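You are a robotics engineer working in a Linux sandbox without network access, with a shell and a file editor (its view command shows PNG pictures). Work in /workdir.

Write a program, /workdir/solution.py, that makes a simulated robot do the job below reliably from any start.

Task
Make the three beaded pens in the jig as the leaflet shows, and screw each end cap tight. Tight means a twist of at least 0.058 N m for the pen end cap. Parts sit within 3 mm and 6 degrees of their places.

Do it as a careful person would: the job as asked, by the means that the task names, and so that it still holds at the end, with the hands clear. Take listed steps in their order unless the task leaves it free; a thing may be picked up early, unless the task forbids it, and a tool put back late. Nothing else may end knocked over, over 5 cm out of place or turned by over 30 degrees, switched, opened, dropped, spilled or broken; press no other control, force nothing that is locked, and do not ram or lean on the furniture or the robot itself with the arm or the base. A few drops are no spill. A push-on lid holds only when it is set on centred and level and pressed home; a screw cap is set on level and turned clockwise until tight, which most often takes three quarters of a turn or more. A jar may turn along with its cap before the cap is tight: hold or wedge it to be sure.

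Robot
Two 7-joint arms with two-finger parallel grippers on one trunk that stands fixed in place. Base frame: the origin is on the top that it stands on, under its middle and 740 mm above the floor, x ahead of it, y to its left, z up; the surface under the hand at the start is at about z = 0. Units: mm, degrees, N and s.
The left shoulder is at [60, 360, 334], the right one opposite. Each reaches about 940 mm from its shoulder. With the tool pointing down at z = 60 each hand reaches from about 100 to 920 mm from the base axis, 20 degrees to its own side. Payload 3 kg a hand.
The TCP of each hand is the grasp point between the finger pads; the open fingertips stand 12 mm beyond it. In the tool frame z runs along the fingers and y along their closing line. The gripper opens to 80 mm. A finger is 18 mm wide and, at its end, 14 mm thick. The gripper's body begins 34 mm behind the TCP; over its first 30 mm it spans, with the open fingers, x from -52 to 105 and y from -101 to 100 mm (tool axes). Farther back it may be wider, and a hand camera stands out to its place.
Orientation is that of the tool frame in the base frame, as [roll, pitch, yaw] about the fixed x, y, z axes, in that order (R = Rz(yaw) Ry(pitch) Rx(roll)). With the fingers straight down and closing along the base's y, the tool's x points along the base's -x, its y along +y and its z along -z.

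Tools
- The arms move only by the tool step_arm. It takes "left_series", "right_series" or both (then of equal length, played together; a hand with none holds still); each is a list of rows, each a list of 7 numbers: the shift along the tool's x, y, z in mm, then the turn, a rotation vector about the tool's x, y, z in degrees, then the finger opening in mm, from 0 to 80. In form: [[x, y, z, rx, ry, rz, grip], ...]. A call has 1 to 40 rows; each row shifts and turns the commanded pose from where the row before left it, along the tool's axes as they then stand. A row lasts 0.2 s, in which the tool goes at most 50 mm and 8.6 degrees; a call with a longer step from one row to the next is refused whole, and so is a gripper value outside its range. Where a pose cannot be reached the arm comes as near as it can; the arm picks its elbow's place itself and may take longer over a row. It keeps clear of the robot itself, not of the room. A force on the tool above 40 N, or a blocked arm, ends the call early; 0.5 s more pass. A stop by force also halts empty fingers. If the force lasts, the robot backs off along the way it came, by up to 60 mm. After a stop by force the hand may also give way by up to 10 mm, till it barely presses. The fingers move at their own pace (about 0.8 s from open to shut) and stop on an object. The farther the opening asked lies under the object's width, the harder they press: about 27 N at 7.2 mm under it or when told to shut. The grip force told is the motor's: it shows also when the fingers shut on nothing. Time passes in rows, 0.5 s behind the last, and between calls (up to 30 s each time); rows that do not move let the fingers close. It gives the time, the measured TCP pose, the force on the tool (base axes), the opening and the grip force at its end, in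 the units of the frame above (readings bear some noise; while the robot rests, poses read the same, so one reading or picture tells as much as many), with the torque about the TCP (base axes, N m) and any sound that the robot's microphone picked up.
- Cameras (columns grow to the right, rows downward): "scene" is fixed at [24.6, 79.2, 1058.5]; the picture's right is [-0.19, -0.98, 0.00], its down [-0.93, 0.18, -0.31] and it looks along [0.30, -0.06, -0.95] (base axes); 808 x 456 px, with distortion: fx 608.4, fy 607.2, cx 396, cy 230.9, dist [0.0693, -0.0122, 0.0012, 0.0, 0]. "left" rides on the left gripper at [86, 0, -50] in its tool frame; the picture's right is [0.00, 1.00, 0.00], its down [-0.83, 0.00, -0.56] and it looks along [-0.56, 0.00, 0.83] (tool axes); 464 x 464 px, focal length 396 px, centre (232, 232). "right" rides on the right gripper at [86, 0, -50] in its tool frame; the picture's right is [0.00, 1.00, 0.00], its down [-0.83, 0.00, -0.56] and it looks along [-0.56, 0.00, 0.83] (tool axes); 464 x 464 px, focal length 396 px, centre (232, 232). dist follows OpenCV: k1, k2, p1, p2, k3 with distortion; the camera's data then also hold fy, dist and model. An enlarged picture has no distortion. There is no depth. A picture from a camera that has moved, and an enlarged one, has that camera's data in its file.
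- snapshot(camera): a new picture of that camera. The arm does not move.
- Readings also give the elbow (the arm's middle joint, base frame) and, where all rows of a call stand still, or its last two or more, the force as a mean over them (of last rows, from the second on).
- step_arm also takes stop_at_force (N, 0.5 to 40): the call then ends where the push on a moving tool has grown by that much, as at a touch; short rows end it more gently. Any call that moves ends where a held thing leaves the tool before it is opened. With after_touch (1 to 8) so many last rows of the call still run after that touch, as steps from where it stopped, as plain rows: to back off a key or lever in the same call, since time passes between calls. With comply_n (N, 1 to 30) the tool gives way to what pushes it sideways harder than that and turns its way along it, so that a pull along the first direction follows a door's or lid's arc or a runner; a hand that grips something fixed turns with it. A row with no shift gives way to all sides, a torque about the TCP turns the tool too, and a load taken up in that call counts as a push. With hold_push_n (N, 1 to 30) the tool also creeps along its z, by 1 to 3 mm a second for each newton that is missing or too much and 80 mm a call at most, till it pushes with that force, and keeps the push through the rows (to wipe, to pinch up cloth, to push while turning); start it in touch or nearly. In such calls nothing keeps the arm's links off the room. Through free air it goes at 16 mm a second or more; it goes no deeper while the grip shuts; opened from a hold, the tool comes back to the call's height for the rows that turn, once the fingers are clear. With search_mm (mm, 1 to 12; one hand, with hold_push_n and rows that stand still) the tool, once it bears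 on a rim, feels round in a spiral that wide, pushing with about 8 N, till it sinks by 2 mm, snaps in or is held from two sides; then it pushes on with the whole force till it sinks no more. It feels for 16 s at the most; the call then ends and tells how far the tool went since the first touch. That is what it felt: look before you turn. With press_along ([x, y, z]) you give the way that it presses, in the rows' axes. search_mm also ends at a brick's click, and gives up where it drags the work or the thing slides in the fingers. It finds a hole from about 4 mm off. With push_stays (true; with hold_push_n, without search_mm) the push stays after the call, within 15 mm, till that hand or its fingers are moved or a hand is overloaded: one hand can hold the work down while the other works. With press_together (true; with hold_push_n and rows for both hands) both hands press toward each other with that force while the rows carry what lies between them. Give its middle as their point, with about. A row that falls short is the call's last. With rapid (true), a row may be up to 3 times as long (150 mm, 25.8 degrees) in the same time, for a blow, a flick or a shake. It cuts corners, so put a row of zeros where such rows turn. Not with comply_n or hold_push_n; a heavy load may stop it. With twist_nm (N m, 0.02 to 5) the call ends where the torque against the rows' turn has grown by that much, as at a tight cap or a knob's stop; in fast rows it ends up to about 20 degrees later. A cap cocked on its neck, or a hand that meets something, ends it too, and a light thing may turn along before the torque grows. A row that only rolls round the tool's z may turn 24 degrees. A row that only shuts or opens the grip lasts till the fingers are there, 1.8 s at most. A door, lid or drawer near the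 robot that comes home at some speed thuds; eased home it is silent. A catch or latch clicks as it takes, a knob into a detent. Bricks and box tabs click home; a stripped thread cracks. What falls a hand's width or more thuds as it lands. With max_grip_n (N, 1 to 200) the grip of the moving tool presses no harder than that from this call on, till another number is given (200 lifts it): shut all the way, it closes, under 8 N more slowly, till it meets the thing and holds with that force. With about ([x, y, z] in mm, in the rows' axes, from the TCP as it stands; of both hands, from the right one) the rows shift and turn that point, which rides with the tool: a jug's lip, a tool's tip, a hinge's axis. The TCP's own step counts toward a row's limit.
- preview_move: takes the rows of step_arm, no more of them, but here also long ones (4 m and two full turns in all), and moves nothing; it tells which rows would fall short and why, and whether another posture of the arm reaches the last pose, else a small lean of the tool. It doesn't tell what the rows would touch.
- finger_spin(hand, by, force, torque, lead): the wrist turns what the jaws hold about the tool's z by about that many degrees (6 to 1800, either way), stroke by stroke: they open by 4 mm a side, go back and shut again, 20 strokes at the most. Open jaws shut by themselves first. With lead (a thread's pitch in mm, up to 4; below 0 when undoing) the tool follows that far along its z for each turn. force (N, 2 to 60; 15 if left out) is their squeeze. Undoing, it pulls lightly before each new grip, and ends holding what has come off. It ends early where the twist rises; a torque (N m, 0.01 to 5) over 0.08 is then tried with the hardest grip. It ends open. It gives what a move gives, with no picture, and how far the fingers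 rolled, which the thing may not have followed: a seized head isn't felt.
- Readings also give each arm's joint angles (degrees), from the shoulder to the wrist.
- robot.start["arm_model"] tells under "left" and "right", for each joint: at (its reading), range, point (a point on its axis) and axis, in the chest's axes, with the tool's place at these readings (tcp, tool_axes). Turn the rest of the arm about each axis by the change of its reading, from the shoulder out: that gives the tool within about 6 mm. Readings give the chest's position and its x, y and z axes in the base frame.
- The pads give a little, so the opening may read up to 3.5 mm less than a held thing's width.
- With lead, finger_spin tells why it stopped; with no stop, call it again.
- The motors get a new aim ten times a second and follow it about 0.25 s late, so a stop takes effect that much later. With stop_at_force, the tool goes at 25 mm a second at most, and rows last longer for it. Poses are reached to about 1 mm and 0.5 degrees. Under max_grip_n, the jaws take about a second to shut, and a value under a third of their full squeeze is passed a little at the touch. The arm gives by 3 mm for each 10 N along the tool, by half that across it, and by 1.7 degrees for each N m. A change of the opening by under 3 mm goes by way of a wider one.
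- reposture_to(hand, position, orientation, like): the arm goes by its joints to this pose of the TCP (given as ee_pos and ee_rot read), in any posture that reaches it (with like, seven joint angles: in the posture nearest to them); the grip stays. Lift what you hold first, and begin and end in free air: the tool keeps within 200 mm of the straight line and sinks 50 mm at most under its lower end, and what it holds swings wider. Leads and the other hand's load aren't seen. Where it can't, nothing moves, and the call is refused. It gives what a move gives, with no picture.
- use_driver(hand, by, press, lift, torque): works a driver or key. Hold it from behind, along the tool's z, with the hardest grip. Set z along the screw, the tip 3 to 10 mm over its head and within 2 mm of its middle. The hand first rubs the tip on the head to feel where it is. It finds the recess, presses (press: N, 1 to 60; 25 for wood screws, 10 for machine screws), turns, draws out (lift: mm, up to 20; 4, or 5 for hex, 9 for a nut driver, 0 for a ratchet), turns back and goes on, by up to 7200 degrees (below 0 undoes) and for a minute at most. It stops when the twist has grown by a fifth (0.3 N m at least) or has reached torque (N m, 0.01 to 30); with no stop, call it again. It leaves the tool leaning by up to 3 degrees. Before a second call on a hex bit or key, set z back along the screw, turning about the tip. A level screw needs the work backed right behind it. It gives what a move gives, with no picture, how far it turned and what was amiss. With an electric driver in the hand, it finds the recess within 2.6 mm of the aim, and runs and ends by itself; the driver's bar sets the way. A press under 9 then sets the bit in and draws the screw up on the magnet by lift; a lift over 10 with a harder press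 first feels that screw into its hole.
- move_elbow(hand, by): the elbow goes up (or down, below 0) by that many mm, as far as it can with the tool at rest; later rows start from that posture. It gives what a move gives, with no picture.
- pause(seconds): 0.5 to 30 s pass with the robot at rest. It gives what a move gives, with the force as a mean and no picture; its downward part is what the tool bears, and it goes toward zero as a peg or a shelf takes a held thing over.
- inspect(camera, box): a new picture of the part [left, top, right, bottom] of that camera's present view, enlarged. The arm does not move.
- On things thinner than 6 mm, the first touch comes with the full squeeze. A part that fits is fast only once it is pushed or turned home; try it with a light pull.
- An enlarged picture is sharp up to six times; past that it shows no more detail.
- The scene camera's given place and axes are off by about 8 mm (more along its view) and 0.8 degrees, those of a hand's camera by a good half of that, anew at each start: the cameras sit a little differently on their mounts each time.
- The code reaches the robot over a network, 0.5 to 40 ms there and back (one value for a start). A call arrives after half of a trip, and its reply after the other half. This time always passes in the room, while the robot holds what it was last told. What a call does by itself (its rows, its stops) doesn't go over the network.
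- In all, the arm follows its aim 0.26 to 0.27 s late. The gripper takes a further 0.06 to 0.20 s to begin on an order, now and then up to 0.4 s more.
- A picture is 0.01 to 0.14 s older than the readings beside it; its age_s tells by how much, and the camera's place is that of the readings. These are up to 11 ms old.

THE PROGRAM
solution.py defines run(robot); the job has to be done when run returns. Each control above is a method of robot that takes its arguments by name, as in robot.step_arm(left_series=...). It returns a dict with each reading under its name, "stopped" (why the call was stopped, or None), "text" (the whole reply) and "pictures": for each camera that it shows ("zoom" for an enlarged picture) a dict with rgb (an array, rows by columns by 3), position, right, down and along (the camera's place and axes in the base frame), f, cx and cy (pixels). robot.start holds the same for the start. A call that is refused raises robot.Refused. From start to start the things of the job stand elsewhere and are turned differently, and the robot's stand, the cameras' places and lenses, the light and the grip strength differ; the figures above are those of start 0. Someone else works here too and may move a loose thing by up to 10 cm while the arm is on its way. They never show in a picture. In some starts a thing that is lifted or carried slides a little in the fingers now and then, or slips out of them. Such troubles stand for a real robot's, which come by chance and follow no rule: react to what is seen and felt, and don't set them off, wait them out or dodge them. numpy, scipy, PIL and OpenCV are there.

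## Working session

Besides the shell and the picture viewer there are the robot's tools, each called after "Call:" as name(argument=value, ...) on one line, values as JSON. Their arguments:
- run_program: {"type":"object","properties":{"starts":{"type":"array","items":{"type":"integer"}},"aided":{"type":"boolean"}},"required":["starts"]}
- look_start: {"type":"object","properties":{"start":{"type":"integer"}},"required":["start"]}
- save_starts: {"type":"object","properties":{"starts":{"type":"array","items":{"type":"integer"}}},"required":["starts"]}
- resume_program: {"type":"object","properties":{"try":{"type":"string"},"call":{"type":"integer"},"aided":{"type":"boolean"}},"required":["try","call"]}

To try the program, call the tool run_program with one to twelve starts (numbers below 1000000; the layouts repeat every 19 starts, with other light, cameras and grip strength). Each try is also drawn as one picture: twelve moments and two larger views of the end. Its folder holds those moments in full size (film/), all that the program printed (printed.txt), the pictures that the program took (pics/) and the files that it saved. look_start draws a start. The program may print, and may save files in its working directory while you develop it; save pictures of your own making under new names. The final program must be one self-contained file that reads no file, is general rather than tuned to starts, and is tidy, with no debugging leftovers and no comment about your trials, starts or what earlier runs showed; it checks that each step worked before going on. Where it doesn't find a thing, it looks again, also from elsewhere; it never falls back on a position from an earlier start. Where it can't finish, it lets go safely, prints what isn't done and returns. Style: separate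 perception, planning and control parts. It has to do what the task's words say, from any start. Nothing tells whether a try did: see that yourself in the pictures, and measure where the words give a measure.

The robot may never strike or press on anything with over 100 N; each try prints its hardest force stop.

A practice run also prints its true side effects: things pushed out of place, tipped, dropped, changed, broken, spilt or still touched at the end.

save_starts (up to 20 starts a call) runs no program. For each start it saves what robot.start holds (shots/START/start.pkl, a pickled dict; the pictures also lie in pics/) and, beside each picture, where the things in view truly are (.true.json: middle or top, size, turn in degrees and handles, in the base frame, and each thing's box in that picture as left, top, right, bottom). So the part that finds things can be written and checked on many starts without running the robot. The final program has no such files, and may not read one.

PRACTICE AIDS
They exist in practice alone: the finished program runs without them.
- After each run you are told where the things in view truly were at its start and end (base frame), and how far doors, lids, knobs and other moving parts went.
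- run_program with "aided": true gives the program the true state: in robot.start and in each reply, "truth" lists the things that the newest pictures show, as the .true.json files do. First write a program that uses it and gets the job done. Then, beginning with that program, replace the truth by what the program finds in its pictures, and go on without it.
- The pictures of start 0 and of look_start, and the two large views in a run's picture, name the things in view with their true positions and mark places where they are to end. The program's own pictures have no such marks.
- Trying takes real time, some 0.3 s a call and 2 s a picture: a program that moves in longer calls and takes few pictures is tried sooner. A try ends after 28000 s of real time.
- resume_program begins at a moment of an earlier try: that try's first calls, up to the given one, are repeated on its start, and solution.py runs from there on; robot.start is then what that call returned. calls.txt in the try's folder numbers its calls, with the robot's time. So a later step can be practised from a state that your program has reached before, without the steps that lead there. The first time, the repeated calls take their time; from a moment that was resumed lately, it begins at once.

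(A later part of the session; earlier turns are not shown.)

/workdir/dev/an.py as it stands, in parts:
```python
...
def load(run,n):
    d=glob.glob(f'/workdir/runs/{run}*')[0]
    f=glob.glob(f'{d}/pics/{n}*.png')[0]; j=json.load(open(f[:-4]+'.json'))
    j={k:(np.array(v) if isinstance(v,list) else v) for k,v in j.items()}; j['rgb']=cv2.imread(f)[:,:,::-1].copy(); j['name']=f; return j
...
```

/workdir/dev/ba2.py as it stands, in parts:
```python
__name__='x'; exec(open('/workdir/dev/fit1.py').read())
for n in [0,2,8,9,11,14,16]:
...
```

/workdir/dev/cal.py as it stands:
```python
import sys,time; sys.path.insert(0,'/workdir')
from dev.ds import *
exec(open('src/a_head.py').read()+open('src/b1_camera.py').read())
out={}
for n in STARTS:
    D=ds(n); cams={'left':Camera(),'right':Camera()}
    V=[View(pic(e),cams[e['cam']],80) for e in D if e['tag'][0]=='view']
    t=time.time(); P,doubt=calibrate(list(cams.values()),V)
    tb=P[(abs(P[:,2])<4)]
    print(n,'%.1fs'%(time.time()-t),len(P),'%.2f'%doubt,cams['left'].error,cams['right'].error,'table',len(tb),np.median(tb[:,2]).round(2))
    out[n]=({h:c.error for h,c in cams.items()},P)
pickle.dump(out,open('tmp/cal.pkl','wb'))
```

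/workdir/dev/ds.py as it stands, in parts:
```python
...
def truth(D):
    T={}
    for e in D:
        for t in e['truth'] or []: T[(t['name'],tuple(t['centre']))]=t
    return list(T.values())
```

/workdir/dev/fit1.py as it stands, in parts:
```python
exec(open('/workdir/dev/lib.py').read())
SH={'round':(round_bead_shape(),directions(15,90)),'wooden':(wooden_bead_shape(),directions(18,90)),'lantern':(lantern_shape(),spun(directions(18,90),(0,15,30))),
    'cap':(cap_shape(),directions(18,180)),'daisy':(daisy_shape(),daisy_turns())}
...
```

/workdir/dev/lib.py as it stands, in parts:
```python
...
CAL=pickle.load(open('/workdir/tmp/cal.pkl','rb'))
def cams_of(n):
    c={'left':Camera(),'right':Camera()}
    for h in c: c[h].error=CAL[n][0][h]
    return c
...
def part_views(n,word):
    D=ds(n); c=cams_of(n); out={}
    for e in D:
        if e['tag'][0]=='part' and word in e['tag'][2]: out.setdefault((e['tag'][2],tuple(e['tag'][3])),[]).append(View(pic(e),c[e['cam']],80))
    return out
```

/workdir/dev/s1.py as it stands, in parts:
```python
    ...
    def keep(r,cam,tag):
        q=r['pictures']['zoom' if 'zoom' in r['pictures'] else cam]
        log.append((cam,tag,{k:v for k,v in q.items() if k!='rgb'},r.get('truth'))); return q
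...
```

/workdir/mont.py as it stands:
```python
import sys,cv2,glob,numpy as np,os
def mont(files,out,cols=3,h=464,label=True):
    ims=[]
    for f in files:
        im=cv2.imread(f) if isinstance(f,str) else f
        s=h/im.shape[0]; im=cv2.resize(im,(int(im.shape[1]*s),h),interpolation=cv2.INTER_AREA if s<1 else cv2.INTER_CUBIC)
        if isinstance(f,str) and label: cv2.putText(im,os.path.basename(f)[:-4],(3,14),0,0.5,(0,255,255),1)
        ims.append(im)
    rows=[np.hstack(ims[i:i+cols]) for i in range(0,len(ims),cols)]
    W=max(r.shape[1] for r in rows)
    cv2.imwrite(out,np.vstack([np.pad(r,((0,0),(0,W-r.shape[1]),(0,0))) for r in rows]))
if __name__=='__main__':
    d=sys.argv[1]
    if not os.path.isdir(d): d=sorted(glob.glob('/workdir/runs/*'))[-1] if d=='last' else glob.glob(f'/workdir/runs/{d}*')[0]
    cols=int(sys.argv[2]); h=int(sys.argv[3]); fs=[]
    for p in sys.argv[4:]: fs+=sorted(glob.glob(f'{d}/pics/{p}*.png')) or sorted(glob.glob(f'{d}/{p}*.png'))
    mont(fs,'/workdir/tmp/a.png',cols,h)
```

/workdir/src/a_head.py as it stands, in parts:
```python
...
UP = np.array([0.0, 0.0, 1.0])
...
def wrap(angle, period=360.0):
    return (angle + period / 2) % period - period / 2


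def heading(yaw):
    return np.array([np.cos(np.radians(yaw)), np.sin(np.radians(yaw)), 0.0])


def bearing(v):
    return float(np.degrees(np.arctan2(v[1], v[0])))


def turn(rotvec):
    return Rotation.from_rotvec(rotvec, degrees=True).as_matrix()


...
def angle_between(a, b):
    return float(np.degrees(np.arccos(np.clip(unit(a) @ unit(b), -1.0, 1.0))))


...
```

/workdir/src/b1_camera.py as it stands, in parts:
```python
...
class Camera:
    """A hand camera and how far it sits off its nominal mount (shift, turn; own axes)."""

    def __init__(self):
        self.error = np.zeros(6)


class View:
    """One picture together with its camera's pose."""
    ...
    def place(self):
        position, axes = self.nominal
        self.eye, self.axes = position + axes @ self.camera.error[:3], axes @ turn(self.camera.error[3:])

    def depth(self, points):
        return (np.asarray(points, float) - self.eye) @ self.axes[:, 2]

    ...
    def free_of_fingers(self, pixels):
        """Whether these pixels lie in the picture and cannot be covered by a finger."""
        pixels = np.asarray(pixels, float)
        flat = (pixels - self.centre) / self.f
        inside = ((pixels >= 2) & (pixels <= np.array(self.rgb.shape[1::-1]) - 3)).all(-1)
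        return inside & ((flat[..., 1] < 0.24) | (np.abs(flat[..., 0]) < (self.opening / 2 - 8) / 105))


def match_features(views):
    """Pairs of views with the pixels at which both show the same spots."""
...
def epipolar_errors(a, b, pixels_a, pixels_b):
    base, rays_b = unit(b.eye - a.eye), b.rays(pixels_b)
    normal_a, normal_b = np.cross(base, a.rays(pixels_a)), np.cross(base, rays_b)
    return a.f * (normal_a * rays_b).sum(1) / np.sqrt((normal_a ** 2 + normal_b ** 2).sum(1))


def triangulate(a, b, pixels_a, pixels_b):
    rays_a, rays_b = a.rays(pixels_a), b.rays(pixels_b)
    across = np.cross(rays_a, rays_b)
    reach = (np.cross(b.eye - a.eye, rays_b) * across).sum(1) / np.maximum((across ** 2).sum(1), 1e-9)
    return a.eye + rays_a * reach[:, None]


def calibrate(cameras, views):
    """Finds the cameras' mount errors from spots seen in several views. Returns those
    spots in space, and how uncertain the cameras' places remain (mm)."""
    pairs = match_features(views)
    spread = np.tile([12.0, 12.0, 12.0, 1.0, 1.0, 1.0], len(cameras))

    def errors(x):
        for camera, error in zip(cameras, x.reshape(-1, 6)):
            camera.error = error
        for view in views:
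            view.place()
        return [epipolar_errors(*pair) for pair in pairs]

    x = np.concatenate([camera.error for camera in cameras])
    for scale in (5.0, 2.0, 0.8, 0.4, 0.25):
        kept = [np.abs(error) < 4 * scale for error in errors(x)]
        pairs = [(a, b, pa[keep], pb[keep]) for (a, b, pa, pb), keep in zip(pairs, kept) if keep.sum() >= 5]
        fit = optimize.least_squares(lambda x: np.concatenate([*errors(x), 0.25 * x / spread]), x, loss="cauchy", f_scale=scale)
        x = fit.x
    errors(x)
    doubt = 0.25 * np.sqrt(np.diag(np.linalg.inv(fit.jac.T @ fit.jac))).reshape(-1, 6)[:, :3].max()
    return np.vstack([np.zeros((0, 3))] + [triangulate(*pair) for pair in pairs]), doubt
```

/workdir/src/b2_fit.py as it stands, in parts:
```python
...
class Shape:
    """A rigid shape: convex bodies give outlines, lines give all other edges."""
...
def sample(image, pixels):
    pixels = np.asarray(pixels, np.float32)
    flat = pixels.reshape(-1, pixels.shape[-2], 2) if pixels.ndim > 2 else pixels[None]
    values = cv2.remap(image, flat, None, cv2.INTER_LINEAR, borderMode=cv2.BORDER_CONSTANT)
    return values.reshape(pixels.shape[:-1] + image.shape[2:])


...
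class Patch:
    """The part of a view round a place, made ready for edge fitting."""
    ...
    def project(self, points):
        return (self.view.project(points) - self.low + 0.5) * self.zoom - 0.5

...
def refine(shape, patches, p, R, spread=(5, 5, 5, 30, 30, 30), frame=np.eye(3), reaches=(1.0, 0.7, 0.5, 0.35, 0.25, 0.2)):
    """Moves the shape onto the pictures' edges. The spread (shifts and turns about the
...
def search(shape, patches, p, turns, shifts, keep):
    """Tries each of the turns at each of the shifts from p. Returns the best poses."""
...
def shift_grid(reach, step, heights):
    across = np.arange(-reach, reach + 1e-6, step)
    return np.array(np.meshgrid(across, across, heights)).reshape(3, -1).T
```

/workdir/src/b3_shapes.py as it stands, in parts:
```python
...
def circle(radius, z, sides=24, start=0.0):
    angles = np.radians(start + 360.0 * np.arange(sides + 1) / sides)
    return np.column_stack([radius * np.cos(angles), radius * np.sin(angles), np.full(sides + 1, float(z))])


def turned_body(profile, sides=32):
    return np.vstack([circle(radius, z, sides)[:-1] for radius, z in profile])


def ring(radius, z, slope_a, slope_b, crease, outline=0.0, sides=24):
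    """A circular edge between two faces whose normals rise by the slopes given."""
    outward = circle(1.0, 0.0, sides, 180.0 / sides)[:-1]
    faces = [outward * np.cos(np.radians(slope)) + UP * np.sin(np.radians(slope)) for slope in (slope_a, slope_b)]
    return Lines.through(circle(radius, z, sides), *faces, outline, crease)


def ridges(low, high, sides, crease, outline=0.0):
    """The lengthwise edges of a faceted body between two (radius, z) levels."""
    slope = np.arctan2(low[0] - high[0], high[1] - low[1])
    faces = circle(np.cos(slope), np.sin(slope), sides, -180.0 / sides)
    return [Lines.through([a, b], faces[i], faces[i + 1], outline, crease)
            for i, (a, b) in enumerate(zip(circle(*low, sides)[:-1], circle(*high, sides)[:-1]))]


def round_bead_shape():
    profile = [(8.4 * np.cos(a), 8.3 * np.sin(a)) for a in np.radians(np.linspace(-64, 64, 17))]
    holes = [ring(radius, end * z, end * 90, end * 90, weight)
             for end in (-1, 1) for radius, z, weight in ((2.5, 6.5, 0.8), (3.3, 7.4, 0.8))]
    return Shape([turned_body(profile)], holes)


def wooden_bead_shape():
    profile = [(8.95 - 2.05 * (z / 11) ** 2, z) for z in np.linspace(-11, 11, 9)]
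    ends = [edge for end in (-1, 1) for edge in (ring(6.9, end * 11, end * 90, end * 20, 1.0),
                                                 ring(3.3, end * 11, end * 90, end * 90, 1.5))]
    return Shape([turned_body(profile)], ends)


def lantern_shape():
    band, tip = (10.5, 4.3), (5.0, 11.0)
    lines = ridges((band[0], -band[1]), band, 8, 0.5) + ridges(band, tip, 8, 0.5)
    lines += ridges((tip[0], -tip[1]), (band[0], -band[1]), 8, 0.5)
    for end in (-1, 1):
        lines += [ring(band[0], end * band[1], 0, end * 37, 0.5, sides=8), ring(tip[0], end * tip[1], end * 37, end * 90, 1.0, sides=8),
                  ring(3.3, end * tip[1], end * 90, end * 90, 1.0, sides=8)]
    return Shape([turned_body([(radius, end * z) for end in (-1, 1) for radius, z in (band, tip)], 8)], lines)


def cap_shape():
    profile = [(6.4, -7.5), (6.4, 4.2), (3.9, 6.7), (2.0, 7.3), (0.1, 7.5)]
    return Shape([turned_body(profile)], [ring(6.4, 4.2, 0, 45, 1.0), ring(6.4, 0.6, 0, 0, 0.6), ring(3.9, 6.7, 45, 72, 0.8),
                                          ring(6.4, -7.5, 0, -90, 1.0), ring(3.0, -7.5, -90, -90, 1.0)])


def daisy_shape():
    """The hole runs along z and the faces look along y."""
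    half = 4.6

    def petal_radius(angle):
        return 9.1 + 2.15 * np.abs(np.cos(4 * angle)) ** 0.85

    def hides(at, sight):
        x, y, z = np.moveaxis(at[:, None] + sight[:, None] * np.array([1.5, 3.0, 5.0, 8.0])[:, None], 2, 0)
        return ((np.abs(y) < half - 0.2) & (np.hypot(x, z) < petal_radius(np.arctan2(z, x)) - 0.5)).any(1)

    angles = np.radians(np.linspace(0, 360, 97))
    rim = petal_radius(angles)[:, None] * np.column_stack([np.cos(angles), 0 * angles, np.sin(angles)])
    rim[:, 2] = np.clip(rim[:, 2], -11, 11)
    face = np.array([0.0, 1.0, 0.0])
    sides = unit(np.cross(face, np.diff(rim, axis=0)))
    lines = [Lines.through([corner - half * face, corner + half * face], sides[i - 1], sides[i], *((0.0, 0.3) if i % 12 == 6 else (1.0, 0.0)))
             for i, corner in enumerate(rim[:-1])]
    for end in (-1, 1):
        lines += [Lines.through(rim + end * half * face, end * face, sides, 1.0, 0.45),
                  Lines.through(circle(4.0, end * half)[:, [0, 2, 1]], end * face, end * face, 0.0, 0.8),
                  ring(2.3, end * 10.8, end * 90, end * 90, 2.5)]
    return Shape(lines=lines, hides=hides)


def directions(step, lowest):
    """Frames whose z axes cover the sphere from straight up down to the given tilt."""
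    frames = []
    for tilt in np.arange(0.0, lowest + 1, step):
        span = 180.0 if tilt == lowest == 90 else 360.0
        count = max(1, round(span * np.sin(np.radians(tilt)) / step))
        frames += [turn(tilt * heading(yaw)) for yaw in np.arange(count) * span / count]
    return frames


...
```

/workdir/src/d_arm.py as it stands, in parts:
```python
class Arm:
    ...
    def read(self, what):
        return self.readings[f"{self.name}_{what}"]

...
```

View /workdir/tmp/a.png

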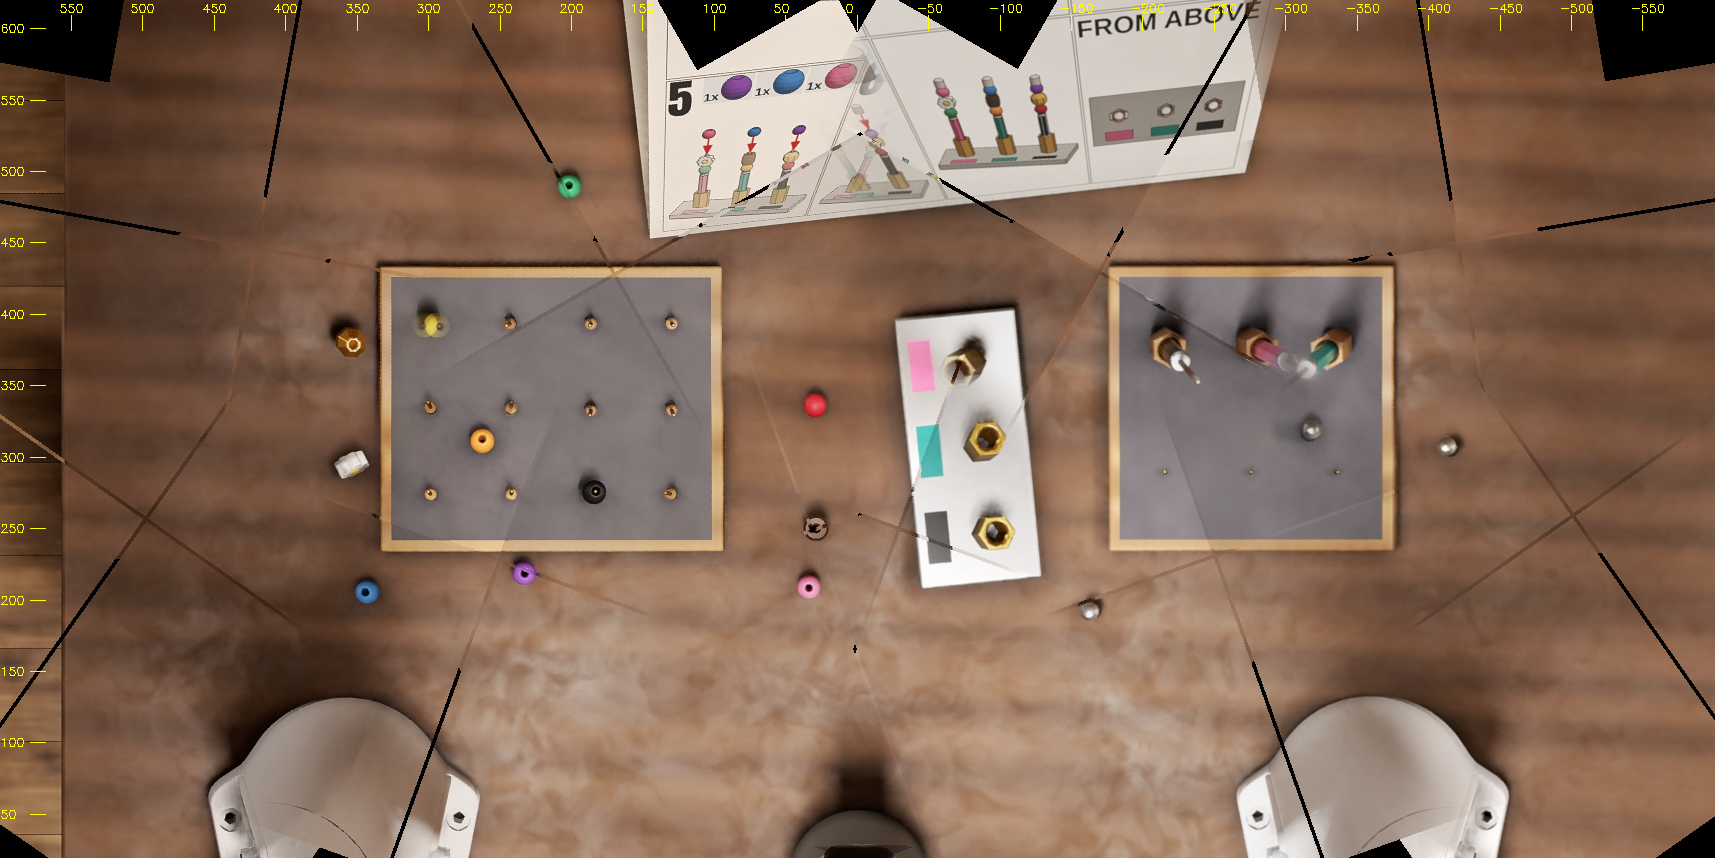

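```bash
cd /workdir && for w in lantern wooden cap; do python3 dev/fit1.py $w | cut -c1-100 | awk '{$2="";$3="";print}' | (if [ $w = cap ]; then cat; else head -12; fi); cp tmp/a.png tmp/$w.png; done; python3 - <<'E'
import cv2,numpy as np
cv2.imwrite('/workdir/tmp/a.png',np.vstack([cv2.imread('/workdir/tmp/b.png')[:260]]+[cv2.imread(f'/workdir/tmp/{w}.png')[:520] for w in('lantern','wooden','cap')]))
E
```

```text
0   2 err [ 0.53 -0.27 -1.18] tilt 2/0 yaw -0.4 sup 0.57 ev 34 0.8+0.1s
2   2 err [-0.26 0.16 0.14] tilt 0/0 yaw -1.2 sup 0.58 ev 35 0.6+0.2s
4   3 err [-0.17 0.82 0.89] tilt 1/0 yaw 0.4 sup 0.62 ev 42 0.9+0.2s
8   3 err [-0.74 -0.69 -0.53] tilt 1/0 yaw -0.7 sup 0.59 ev 37 0.9+0.2s
9   3 err [-0.48 -0.43 -1.43] tilt 88/90 yaw -3.4 sup 0.53 ev 27 0.9+0.3s
10   3 err [ 0.76 -0.18 0.19] tilt 55/54 yaw -21.5 sup 0.61 ev 39 1.0+0.2s
11   3 err [ 0.67 -0.73 -1.35] tilt 1/0 yaw -0.2 sup 0.61 ev 41 1.1+0.3s
13   3 err [-0.05 0.31 -0.32] tilt 2/0 yaw 0.2 sup 0.56 ev 33 1.1+0.3s
14   3 err [-1.06 -0.44 -0.58] tilt 2/0 yaw 0.2 sup 0.56 ev 32 0.9+0.2s
16   3 err [-0.18 0.87 0.27] tilt 0/0 yaw -0.1 sup 0.57 ev 34 0.8+0.2s
17   3 err [-0.23 0.12 0.31] tilt 1/0 yaw -0.5 sup 0.56 ev 32 0.8+0.2s
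18   3 err [-0.13 -0.72 -1.19] tilt 0/0 yaw -0.2 sup 0.58 ev 35 0.8+0.2s
0   2 err [1.6 0.36 6.16] tilt 0/0 sup 0.81 ev 61 0.2+0.1s
2   3 err [-0.21 0.34 0.44] tilt 0/0 sup 0.59 ev 30 0.3+0.2s
4   3 err [-0.05 0.68 -1.41] tilt 0/0 sup 0.57 ev 28 0.3+0.2s
8   2 err [-0.74 -0.9 -0.48] tilt 0/0 sup 0.75 ev 50 0.2+0.1s
9   3 err [ 0.42 -0.46 0.15] tilt 1/0 sup 0.58 ev 28 0.3+0.2s
10   3 err [-0.07 -0.53 -0.13] tilt 0/0 sup 0.70 ev 44 0.3+0.2s
11   3 err [ 1.02 -0.85 -1.05] tilt 0/0 sup 0.72 ev 46 0.3+0.2s
13   3 err [-0. 0.1 -0.57] tilt 0/0 sup 0.62 ev 34 0.3+0.2s
14   3 err [-0.63 -0.85 -0.52] tilt 0/0 sup 0.79 ev 42 0.3+0.2s
16   2 err [-0.55 0.32 -3.99] tilt 0/0 sup 0.71 ev 47 0.2+0.1s
17   3 err [ 0.09 0.42 -0.44] tilt 0/0 sup 0.64 ev 30 0.3+0.2s
18   3 err [ 0.08 -0.74 -0.68] tilt 0/0 sup 0.77 ev 52 0.3+0.2s
0   cap 3 err [ 0.72 -0.72 -0.94] tilt 1/0 sup 0.56 ev 16 0.5+0.2s
0   cap 3 err [ 0.27 -0.58 -1.41] tilt 0/0 sup 0.56 ev 19 0.5+0.2s
0   cap 2 err [ 0.32 -0.24 -3.34] tilt 1/0 sup 0.71 ev 28 0.3+0.1s
2   cap 3 err [-0.18 -0.53 -0.22] tilt 2/0 sup 0.45 ev 10 0.5+0.2s
2   cap 3 err [-0.21 -0.18 -0.86] tilt 1/0 sup 0.55 ev 18 0.5+0.2s
2   cap 2 err [-0.47 -0.74 0.09] tilt 2/0 sup 0.63 ev 20 0.3+0.1s
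4   cap 2 err [ -1.61 0.4 -10.77] tilt 1/0 sup 0.58 ev 20 0.4+0.2s
4   cap 3 err [ 0.23 1.03 -1.82] tilt 1/0 sup 0.55 ev 19 0.6+0.2s
4   cap 3 err [ 0.23 0.13 -1.08] tilt 1/0 sup 0.63 ev 26 0.6+0.2s
8   cap 3 err [-0.17 -0.73 0.12] tilt 1/0 sup 0.66 ev 28 0.7+0.2s
8   cap 3 err [-0.26 -0.13 -0.88] tilt 1/0 sup 0.63 ev 26 0.6+0.2s
9   cap 3 err [ 1.13 -0.24 -2.21] tilt 1/0 sup 0.56 ev 19 0.6+0.2s
9   cap 3 err [ 0.11 -0.05 -2. ] tilt 1/0 sup 0.61 ev 24 0.6+0.2s
9   cap 2 err [ 0.4 -0.17 -1.75] tilt 1/0 sup 0.61 ev 23 0.3+0.1s
10   cap 3 err [-0.32 0.13 -0.45] tilt 1/0 sup 0.72 ev 34 0.6+0.2s
10   cap 3 err [-0.1 -0.31 -1.11] tilt 1/0 sup 0.62 ev 24 0.6+0.2s
10   cap 2 err [ 0.56 -1.09 -0.84] tilt 164/161 sup 0.61 ev 25 0.3+0.1s
11   cap 3 err [ 1.14 -0.44 -1.09] tilt 1/0 sup 0.54 ev 15 0.6+0.2s
11   cap 3 err [ 0.94 -0.65 -1.39] tilt 0/0 sup 0.61 ev 24 0.6+0.2s
13   cap 3 err [-0.39 0.2 -1.41] tilt 0/0 sup 0.67 ev 29 0.5+0.2s
13   cap 2 err [-0.55 0.79 -1.71] tilt 1/0 sup 0.67 ev 29 0.3+0.1s
14   cap 3 err [-0.51 -1. -0.66] tilt 0/0 sup 0.55 ev 16 0.6+0.2s
14   cap 3 err [-0.39 -0.31 -1.72] tilt 0/0 sup 0.61 ev 25 0.6+0.2s
14   cap 3 err [-0.19 -0.72 -1.63] tilt 1/0 sup 0.60 ev 23 0.6+0.2s
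16   cap 2 err [-0.25 0.3 -0.21] tilt 89/90 sup 0.55 ev 16 0.4+0.1s
16   cap 3 err [ 0.03 0.06 -0.38] tilt 0/0 sup 0.55 ev 18 0.6+0.2s
16   cap 2 err [ 0.05 -0.01 -0.26] tilt 0/0 sup 0.59 ev 20 0.5+0.1s
17   cap 3 err [ 0.29 0.51 -0.61] tilt 0/0 sup 0.60 ev 23 0.5+0.2s
17   cap 2 err [ 0.42 0.46 -1.44] tilt 1/0 sup 0.55 ev 18 0.3+0.1s
17   cap 2 err [-0.18 0.39 -1.74] tilt 1/0 sup 0.64 ev 25 0.3+0.1s
18   cap 3 err [ 0.06 -0.66 -0.56] tilt 0/0 sup 0.61 ev 24 0.6+0.2s
18   cap 2 err [ 0.09 -0.62 -1.61] tilt 1/0 sup 0.65 ev 28 0.4+0.2s
18   cap 3 err [ 0.25 -0.68 -1.45] tilt 1/0 sup 0.61 ev 23 0.6+0.2s
```

View /workdir/tmp/a.png

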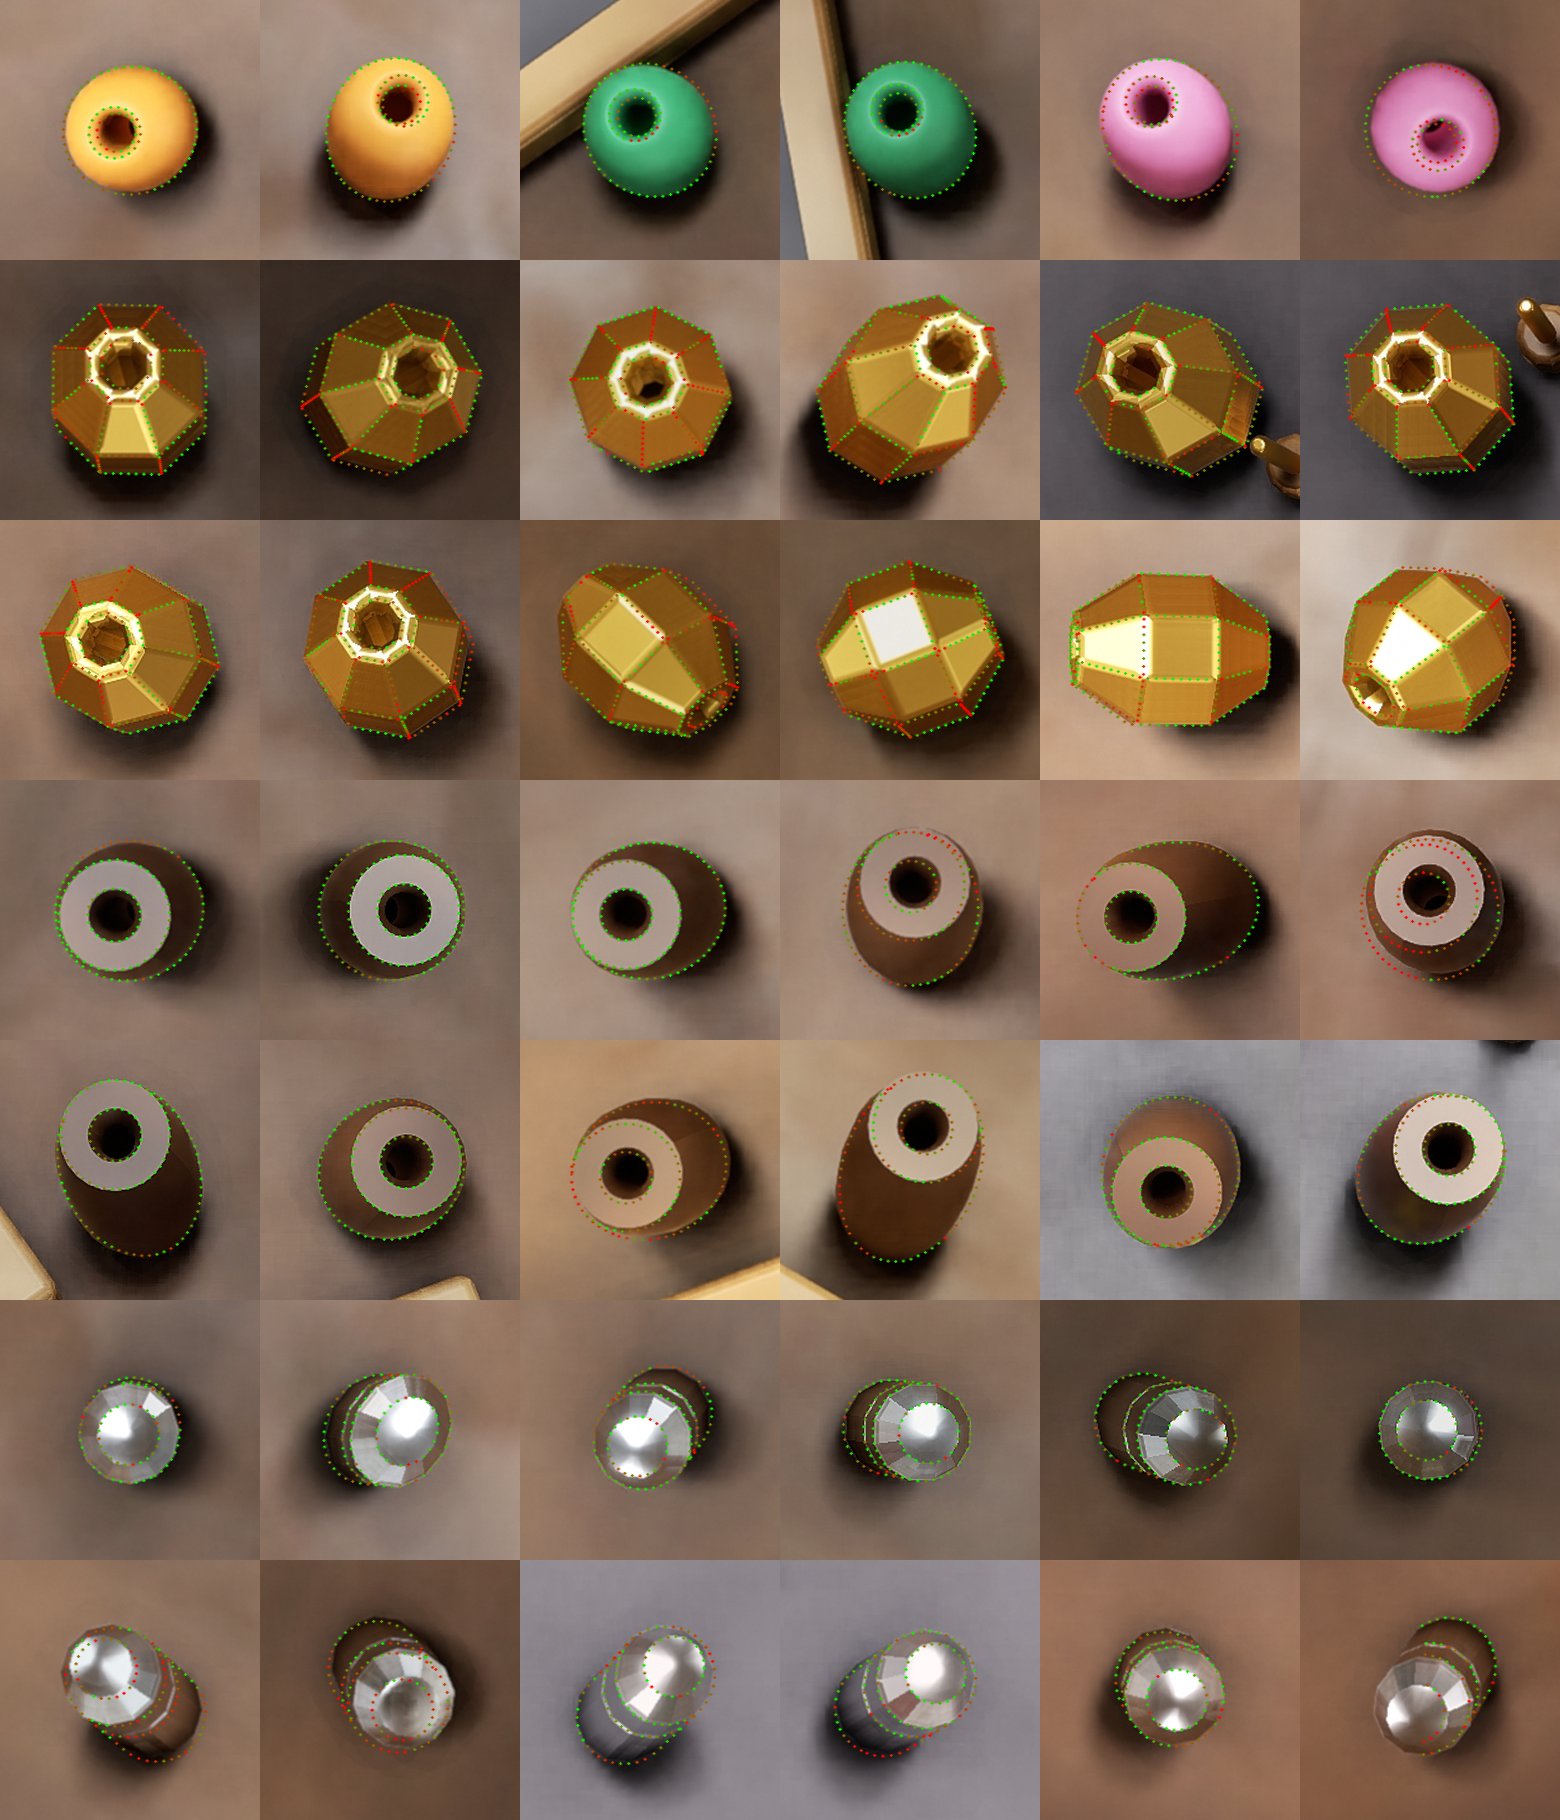

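```bash
cd /workdir && python3 - <<'E'
s=open('src/b1_camera.py').read()
s=s.replace('''    """A hand camera and how far it sits off its nominal mount (shift, turn; own axes)."""

    def __init__(self):
        self.error = np.zeros(6)
''','''    """A hand camera: how far it sits off its nominal mount (shift and turn, own axes), and
    how far its arm's readings lie off the common frame."""

    def __init__(self):
        self.error, self.arm_offset = np.zeros(6), np.zeros(3)
''')
s=s.replace('''        self.eye, self.axes = position + axes @ self.camera.error[:3], axes @ turn(self.camera.error[3:])
''','''        self.eye = position + self.camera.arm_offset + axes @ self.camera.error[:3]
        self.axes = axes @ turn(self.camera.error[3:])
''')
i=s.index('def calibrate(')
s=s[:i]+'''def calibrate(cameras, views):
    """Finds the two cameras' errors from spots seen in several views. Returns those spots."""
    pairs = match_features(views)
    spread = np.array(2 * [12.0, 12.0, 12.0, 1.0, 1.0, 1.0] + 3 * [0.7])

    def errors(x):
        for camera, error, sign in zip(cameras, (x[:6], x[6:12]), (0.5, -0.5)):
            camera.error, camera.arm_offset = error, sign * x[12:]
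        for view in views:
            view.place()
        return [epipolar_errors(*pair) for pair in pairs]

    x = np.zeros(15)
    for scale in (5.0, 2.0, 0.8, 0.4, 0.25):
        kept = [np.abs(error) < 4 * scale for error in errors(x)]
        pairs = [(a, b, pa[keep], pb[keep]) for (a, b, pa, pb), keep in zip(pairs, kept) if keep.sum() >= 5]
        x = optimize.least_squares(lambda x: np.concatenate([*errors(x), 0.25 * x / spread]), x,
                                   loss="soft_l1", f_scale=scale, max_nfev=4).x
    errors(x)
    return np.vstack([np.zeros((0, 3))] + [triangulate(*pair) for pair in pairs])
'''
open('src/b1_camera.py','w').write(s)
s=open('dev/cal.py').read()
s=s.replace("P,doubt=","P=").replace("'%.2f'%doubt,","").replace("'table'","cams['left'].arm_offset*2,'table'").replace("c.error for","(c.error,c.arm_offset) for")
open('dev/cal.py','w').write(s)
s=open('dev/lib.py').read().replace("c[h].error=CAL","c[h].error,c[h].arm_offset=CAL"); open('dev/lib.py','w').write(s)
E
python3 dev/cal.py
cat > dev/tune.py <<'E'
__name__='x'; exec(open('/workdir/dev/fit1.py').read())
def rb(a,b,top,r1,z1,r2,z2):
    return Shape([turned_body([(a*np.cos(t),b*np.sin(t)) for t in np.radians(np.linspace(-top*10,top*10,17))])],[ring(r,e*z,e*90,e*90,.8) for e in(-1,1) for r,z in((r1,z1),(r2,z2))])
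def wb(a,b,h,r):
    return Shape([turned_body([(a-(a-b)*(z/h)**2,z) for z in np.linspace(-h,h,9)])],[x for e in(-1,1) for x in(ring(b,e*h,e*90,e*20,1),ring(r,e*h,e*90,e*90,1.5))])
def lb(a,b,c,d,r):
    band,tip=(a,b),(c,d); L=ridges((a,-b),band,8,.5)+ridges(band,tip,8,.5)+ridges((c,-d),(a,-b),8,.5)
    for e in(-1,1): L+=[ring(a,e*b,0,e*37,.5,sides=8),ring(c,e*d,e*37,e*90,1,sides=8),ring(r,e*d,e*90,e*90,1,sides=8)]
    return Shape([turned_body([(r,e*z) for e in(-1,1) for r,z in(band,tip)],8)],L)
def cb(r,z1,z2,r3,z3,r4,z4):
    return Shape([turned_body([(r,-7.5),(r,z1),(r3,z3),(r4,z4),(.1,z4+.15)])],[ring(r,z1,0,45,1),ring(r,z2,0,0,.6),ring(r3,z3,45,72,.8),ring(r,-7.5,0,-90,1),ring(3,-7.5,-90,-90,1)])
src=open('src/b3_shapes.py').read(); src=src[src.index('def daisy_shape'):src.index('def directions')]
exec(src.replace('daisy_shape()','db(half,v,a,pw,yr,hr,hz)').replace('    half = 4.6\n','').replace('9.1 + 2.15','v + a').replace('0.85','pw').replace('circle(4.0','circle(yr').replace('ring(2.3, end * 10.8','ring(hr, end * hz'))
B={'round':(rb,[8.4,8.3,6.4,2.5,6.5,3.3,7.4]),'wooden':(wb,[8.95,6.9,11,3.3]),'lantern':(lb,[10.5,4.3,5,11,3.3]),'cap':(cb,[6.4,4.2,.6,3.9,6.7,2,7.3]),'daisy':(db,[4.6,9.1,2.15,.85,4,2.3,10.8])}
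for w in sys.argv[1:]:
    S=[]
    for n,k,p,R in pickle.load(open(f'tmp/fit_{w}.pkl','rb')):
        if angle_between(R[:,2],UP)<5: R=turn(bearing(R[:,0])*UP)
        p=np.array([*p[:2],k[1][2]-(0.5 if w=='cap' else -0.5 if w=='round' else 0)])
        for v in part_views(n,w)[k][-2:]:
            P=[Patch(v,p,20)]; f=refine(SH[w][0],P,*search(SH[w][0],P,p,[R],shift_grid(2,.5,[0]),1)[0],spread=(2,2,.01,.01,.01,.01)); S.append((P,f))
    S=S[:50]; fn,x=B[w]; x=np.array(x,float)
    def sc(x):
        sh=fn(*x); return np.mean([refine(sh,P,f.p,f.R,spread=(2,2,.01,.01,.01,.01),reaches=(.25,)).support for P,f in S])
    best=b0=sc(x)
    for step in(.2,.1,.05):
        for i in range(len(x)):
            for d in(step,-step):
                while True:
                    y=x.copy(); y[i]+=d; s=sc(y)
                    if s>best+1e-4: best,x=s,y
                    else: break
    print(w,len(S),'%.3f -> %.3f'%(b0,best),x,flush=True)
E
(python3 dev/tune.py round wooden daisy & python3 dev/tune.py lantern cap; wait)
```

```text
0 4.9s 809 [ 6.95  0.52  2.85 -0.02 -0.18  0.41] [ 0.07  2.55  6.53 -0.12  0.14  0.09] [-0.49  0.7   0.09] table 88 0.33
2 6.3s 1164 [-7.53  1.34 -6.6  -0.18 -0.18  0.13] [-3.79  4.91  2.03  0.07  0.39 -0.56] [-0.91 -0.67 -0.42] table 69 0.16
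4 5.3s 928 [-0.99  1.79  0.31 -0.01  0.26 -0.3 ] [-3.08  3.93 -1.55 -0.03  0.28  0.11] [-0.38 -0.84 -0.7 ] table 87 0.62
8 5.0s 1003 [ 1.95 -0.8   0.19  0.04 -0.25  0.28] [ 0.15  2.82 -3.32  0.22 -0.27  0.18] [ 0.67  0.61 -0.53] table 120 1.0
9 6.2s 1331 [ 3.61 -3.01 -3.21  0.13 -0.1  -0.23] [-2.03 -2.35  1.65  0.68  0.03  0.27] [-1.19  0.35 -1.08] table 51 -0.32
10 4.9s 815 [ 0.76  2.98  0.4  -0.34  0.35  0.11] [-0.07  1.47 -2.85 -0.16  0.11  0.31] [ 0.1   0.29 -1.1 ] table 105 0.31
11 6.1s 1109 [-0.37  1.25  2.54  0.07  0.34  0.13] [ 2.55  1.36 -6.67 -0.3  -0.14 -0.25] [-0.82  0.27 -0.31] table 88 1.19
13 5.9s 958 [-3.15 -0.85  2.52 -0.41  0.12  0.08] [ 4.93 -0.7  -2.66 -0.25  0.04 -0.02] [-1.22  0.09 -0.57] table 116 -0.37
14 5.4s 966 [-0.32 -2.95 -6.43  0.    0.19  0.19] [ 0.07  2.05 -1.96  0.16 -0.    0.16] [ 0.36  0.92 -0.74] table 90 -0.27
16 6.3s 980 [ 1.38 -1.69 -2.82 -0.15  0.   -0.02] [-1.2   1.82 -0.78  0.05 -0.01 -0.79] [ 0.2  -0.63 -1.47] table 111 -0.07
17 5.9s 1064 [-0.47  0.69  6.76 -0.08 -0.11 -0.15] [ -3.18   2.85 -13.15   0.16  -0.15  -0.15] [ 0.27  0.53 -0.31] table 155 -0.09
18 5.3s 1017 [ 2.85 -4.82  1.3  -0.09  0.08  0.17] [-2.   -2.79 10.41  0.43  0.03  0.33] [0.29 0.45 0.02] table 87 -0.69
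lantern 24 0.630 -> 0.698 [10.45  4.05  5.25 10.75  3.2 ]
round 50 0.671 -> 0.784 [8.25 8.25 6.4  2.3  6.   3.4  7.6 ]
cap 50 0.657 -> 0.692 [6.35 3.7  1.   3.95 6.5  1.6  7.2 ]
wooden 24 0.801 -> 0.854 [ 9.    7.   11.    3.35]
daisy 24 0.587 -> 0.670 [ 4.8   9.05  2.35  1.05  3.65  2.2  10.75]
```

```bash
cd /workdir && python3 - <<'E'
s=open('src/b3_shapes.py').read()
for a,b in [("(8.4 * np.cos(a), 8.3 * np.sin(a))","(8.25 * np.cos(a), 8.25 * np.sin(a))"),("((2.5, 6.5, 0.8), (3.3, 7.4, 0.8))","((2.3, 6.0, 0.8), (3.4, 7.6, 0.8))"),
 ("8.95 - 2.05 *","9.0 - 2.0 *"),("ring(6.9, end * 11","ring(7.0, end * 11"),("ring(3.3, end * 11","ring(3.35, end * 11"),("(10.5, 4.3), (5.0, 11.0)","(10.45, 4.05), (5.25, 10.8)"),("ring(3.3, end * tip","ring(3.2, end * tip"),
 ("[(6.4, -7.5), (6.4, 4.2), (3.9, 6.7), (2.0, 7.3), (0.1, 7.5)]","[(6.35, -7.5), (6.35, 3.7), (3.95, 6.5), (1.6, 7.2), (0.1, 7.4)]"),
 ("ring(6.4, 4.2, 0, 45, 1.0), ring(6.4, 0.6, 0, 0, 0.6), ring(3.9, 6.7, 45","ring(6.35, 3.7, 0, 45, 1.0), ring(6.35, 1.0, 0, 0, 0.6), ring(3.95, 6.5, 45"),("ring(6.4, -7.5","ring(6.35, -7.5"),
 ("half = 4.6","half = 4.8"),("9.1 + 2.15 * np.abs(np.cos(4 * angle)) ** 0.85","9.05 + 2.3 * np.abs(np.cos(4 * angle))"),("circle(4.0, end","circle(3.7, end"),("ring(2.3, end * 10.8","ring(2.2, end * 10.75")]:
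    assert a in s,a; s=s.replace(a,b)
open('src/b3_shapes.py','w').write(s)
E
python3 - <<'E'
exec(open('/workdir/dev/lib.py').read())
S={}
def hsv(c):
    h,s,v=cv2.cvtColor(np.float32([[c]])/255,cv2.COLOR_RGB2HSV)[0,0]; return h,s,v
for n in STARTS:
    D=ds(n); c=cams_of(n); T=truth(D)
    for e in D:
        if e['tag'][0] not in('tile','view'): continue
        v=View(pic(e),c[e['cam']],80)
        for t in T:
            p=np.array(t['centre']); L=[]
            if 'bead' in t['name'].split()[-1] or 'cap' in t['name']: L=[(t['name'],p,6.5 if 'cap' not in t['name'] else 5)]
            elif 'pen barrel' in t['name'] and 'board' not in t['name'] and np.linalg.norm((p-v.eye)[:2])>120: L=[(t['name'],p-10*UP,4)]
            elif 'jig' in t['name']: L=[(nm,p+heading(t['yaw'])*u-27*heading(t['yaw']+90)-12*UP,6) for nm,u in(('Lpink',-60),('Lteal',0),('Lblack',60),('plate',30))]
            for nm,p,r in L:
                px=v.project(p)
                if not v.free_of_fingers(px+np.array([[-15,-15],[15,15],[15,-15],[-15,15]])).all() or v.depth(p)>480: continue
                r*=v.f/v.depth(p); g=np.mgrid[-1:1:9j,-1:1:9j].reshape(2,-1).T; g=g[(g**2).sum(1)<=1]
                S.setdefault(nm,[]).append(hsv(np.median(sample(v.rgb,px+r*g),0)))
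for k,a in sorted(S.items()):
    a=np.array(a); m=np.degrees(np.angle(np.exp(1j*np.radians(a[:,0])).sum())); a[:,0]=m+wrap(a[:,0]-m)
    q=np.percentile(a,[1,10,50,90,99],axis=0); print('%-20s'%k,len(a),'H',q[:,0].round(),'S',q[:,1],'V',q[:,2])
E
```

```text
Lblack               110 H [-160. -146.   20.  180.  188.] S [0.   0.02 0.06 0.13 0.17] V [0.11 0.18 0.31 0.59 0.73]
Lpink                144 H [-43. -38. -31. -21. -16.] S [0.1  0.21 0.29 0.39 0.48] V [0.77 0.85 0.95 1.   1.  ]
Lteal                124 H [166. 174. 178. 181. 182.] S [0.17 0.32 0.55 0.67 0.73] V [0.59 0.67 0.78 0.88 0.94]
black pen barrel     60 H [-111.  -21.   10.   22.   24.] S [0.12 0.15 0.27 0.5  0.58] V [0.03 0.05 0.1  0.16 0.21]
daisy bead           76 H [-16.  20.  60. 190. 212.] S [0.   0.   0.02 0.1  0.2 ] V [0.64 0.73 0.93 1.   1.  ]
gold lantern bead    71 H [31. 33. 37. 42. 46.] S [0.35 0.56 0.73 0.8  0.84] V [0.46 0.51 0.66 0.82 0.94]
pen end cap          233 H [-37.  12.  26.  37.  60.] S [0.01 0.03 0.09 0.16 0.26] V [0.41 0.49 0.65 0.77 0.9 ]
pink pen barrel      47 H [-31. -29. -22. -14. -10.] S [0.42 0.47 0.5  0.54 0.57] V [0.42 0.6  0.73 0.82 0.85]
plate                122 H [-60.   0.  60. 206. 235.] S [0.   0.   0.02 0.07 0.14] V [0.56 0.72 0.92 1.   1.  ]
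round black bead     25 H [17. 19. 26. 39. 40.] S [0.13 0.16 0.21 0.3  0.32] V [0.12 0.13 0.16 0.19 0.21]
round blue bead      87 H [-161. -158. -155. -150. -147.] S [0.45 0.5  0.59 0.64 0.67] V [0.57 0.71 0.85 0.93 0.99]
round green bead     81 H [136. 140. 146. 151. 155.] S [0.48 0.49 0.55 0.61 0.63] V [0.5  0.57 0.69 0.82 0.87]
round orange bead    75 H [32. 34. 37. 40. 45.] S [0.54 0.6  0.66 0.7  0.74] V [0.76 0.82 0.91 0.99 1.  ]
round pink bead      107 H [-38. -35. -29. -20. -17.] S [0.26 0.29 0.36 0.43 0.53] V [0.71 0.8  0.91 1.   1.  ]
round purple bead    99 H [-91. -87. -82. -71. -63.] S [0.42 0.45 0.5  0.55 0.58] V [0.56 0.68 0.76 0.84 0.88]
round red bead       86 H [-7. -6. -4. -2. -1.] S [0.68 0.7  0.73 0.78 0.81] V [0.55 0.64 0.8  0.9  0.97]
round yellow bead    19 H [47. 48. 51. 55. 58.] S [0.52 0.55 0.6  0.65 0.67] V [0.83 0.86 0.95 1.   1.  ]
teal pen barrel      29 H [168. 169. 175. 179. 181.] S [0.51 0.63 0.69 0.76 0.82] V [0.35 0.36 0.47 0.55 0.59]
wooden barrel bead   76 H [13. 17. 22. 25. 28.] S [0.1  0.17 0.44 0.7  0.77] V [0.13 0.23 0.43 0.66 0.79]
```

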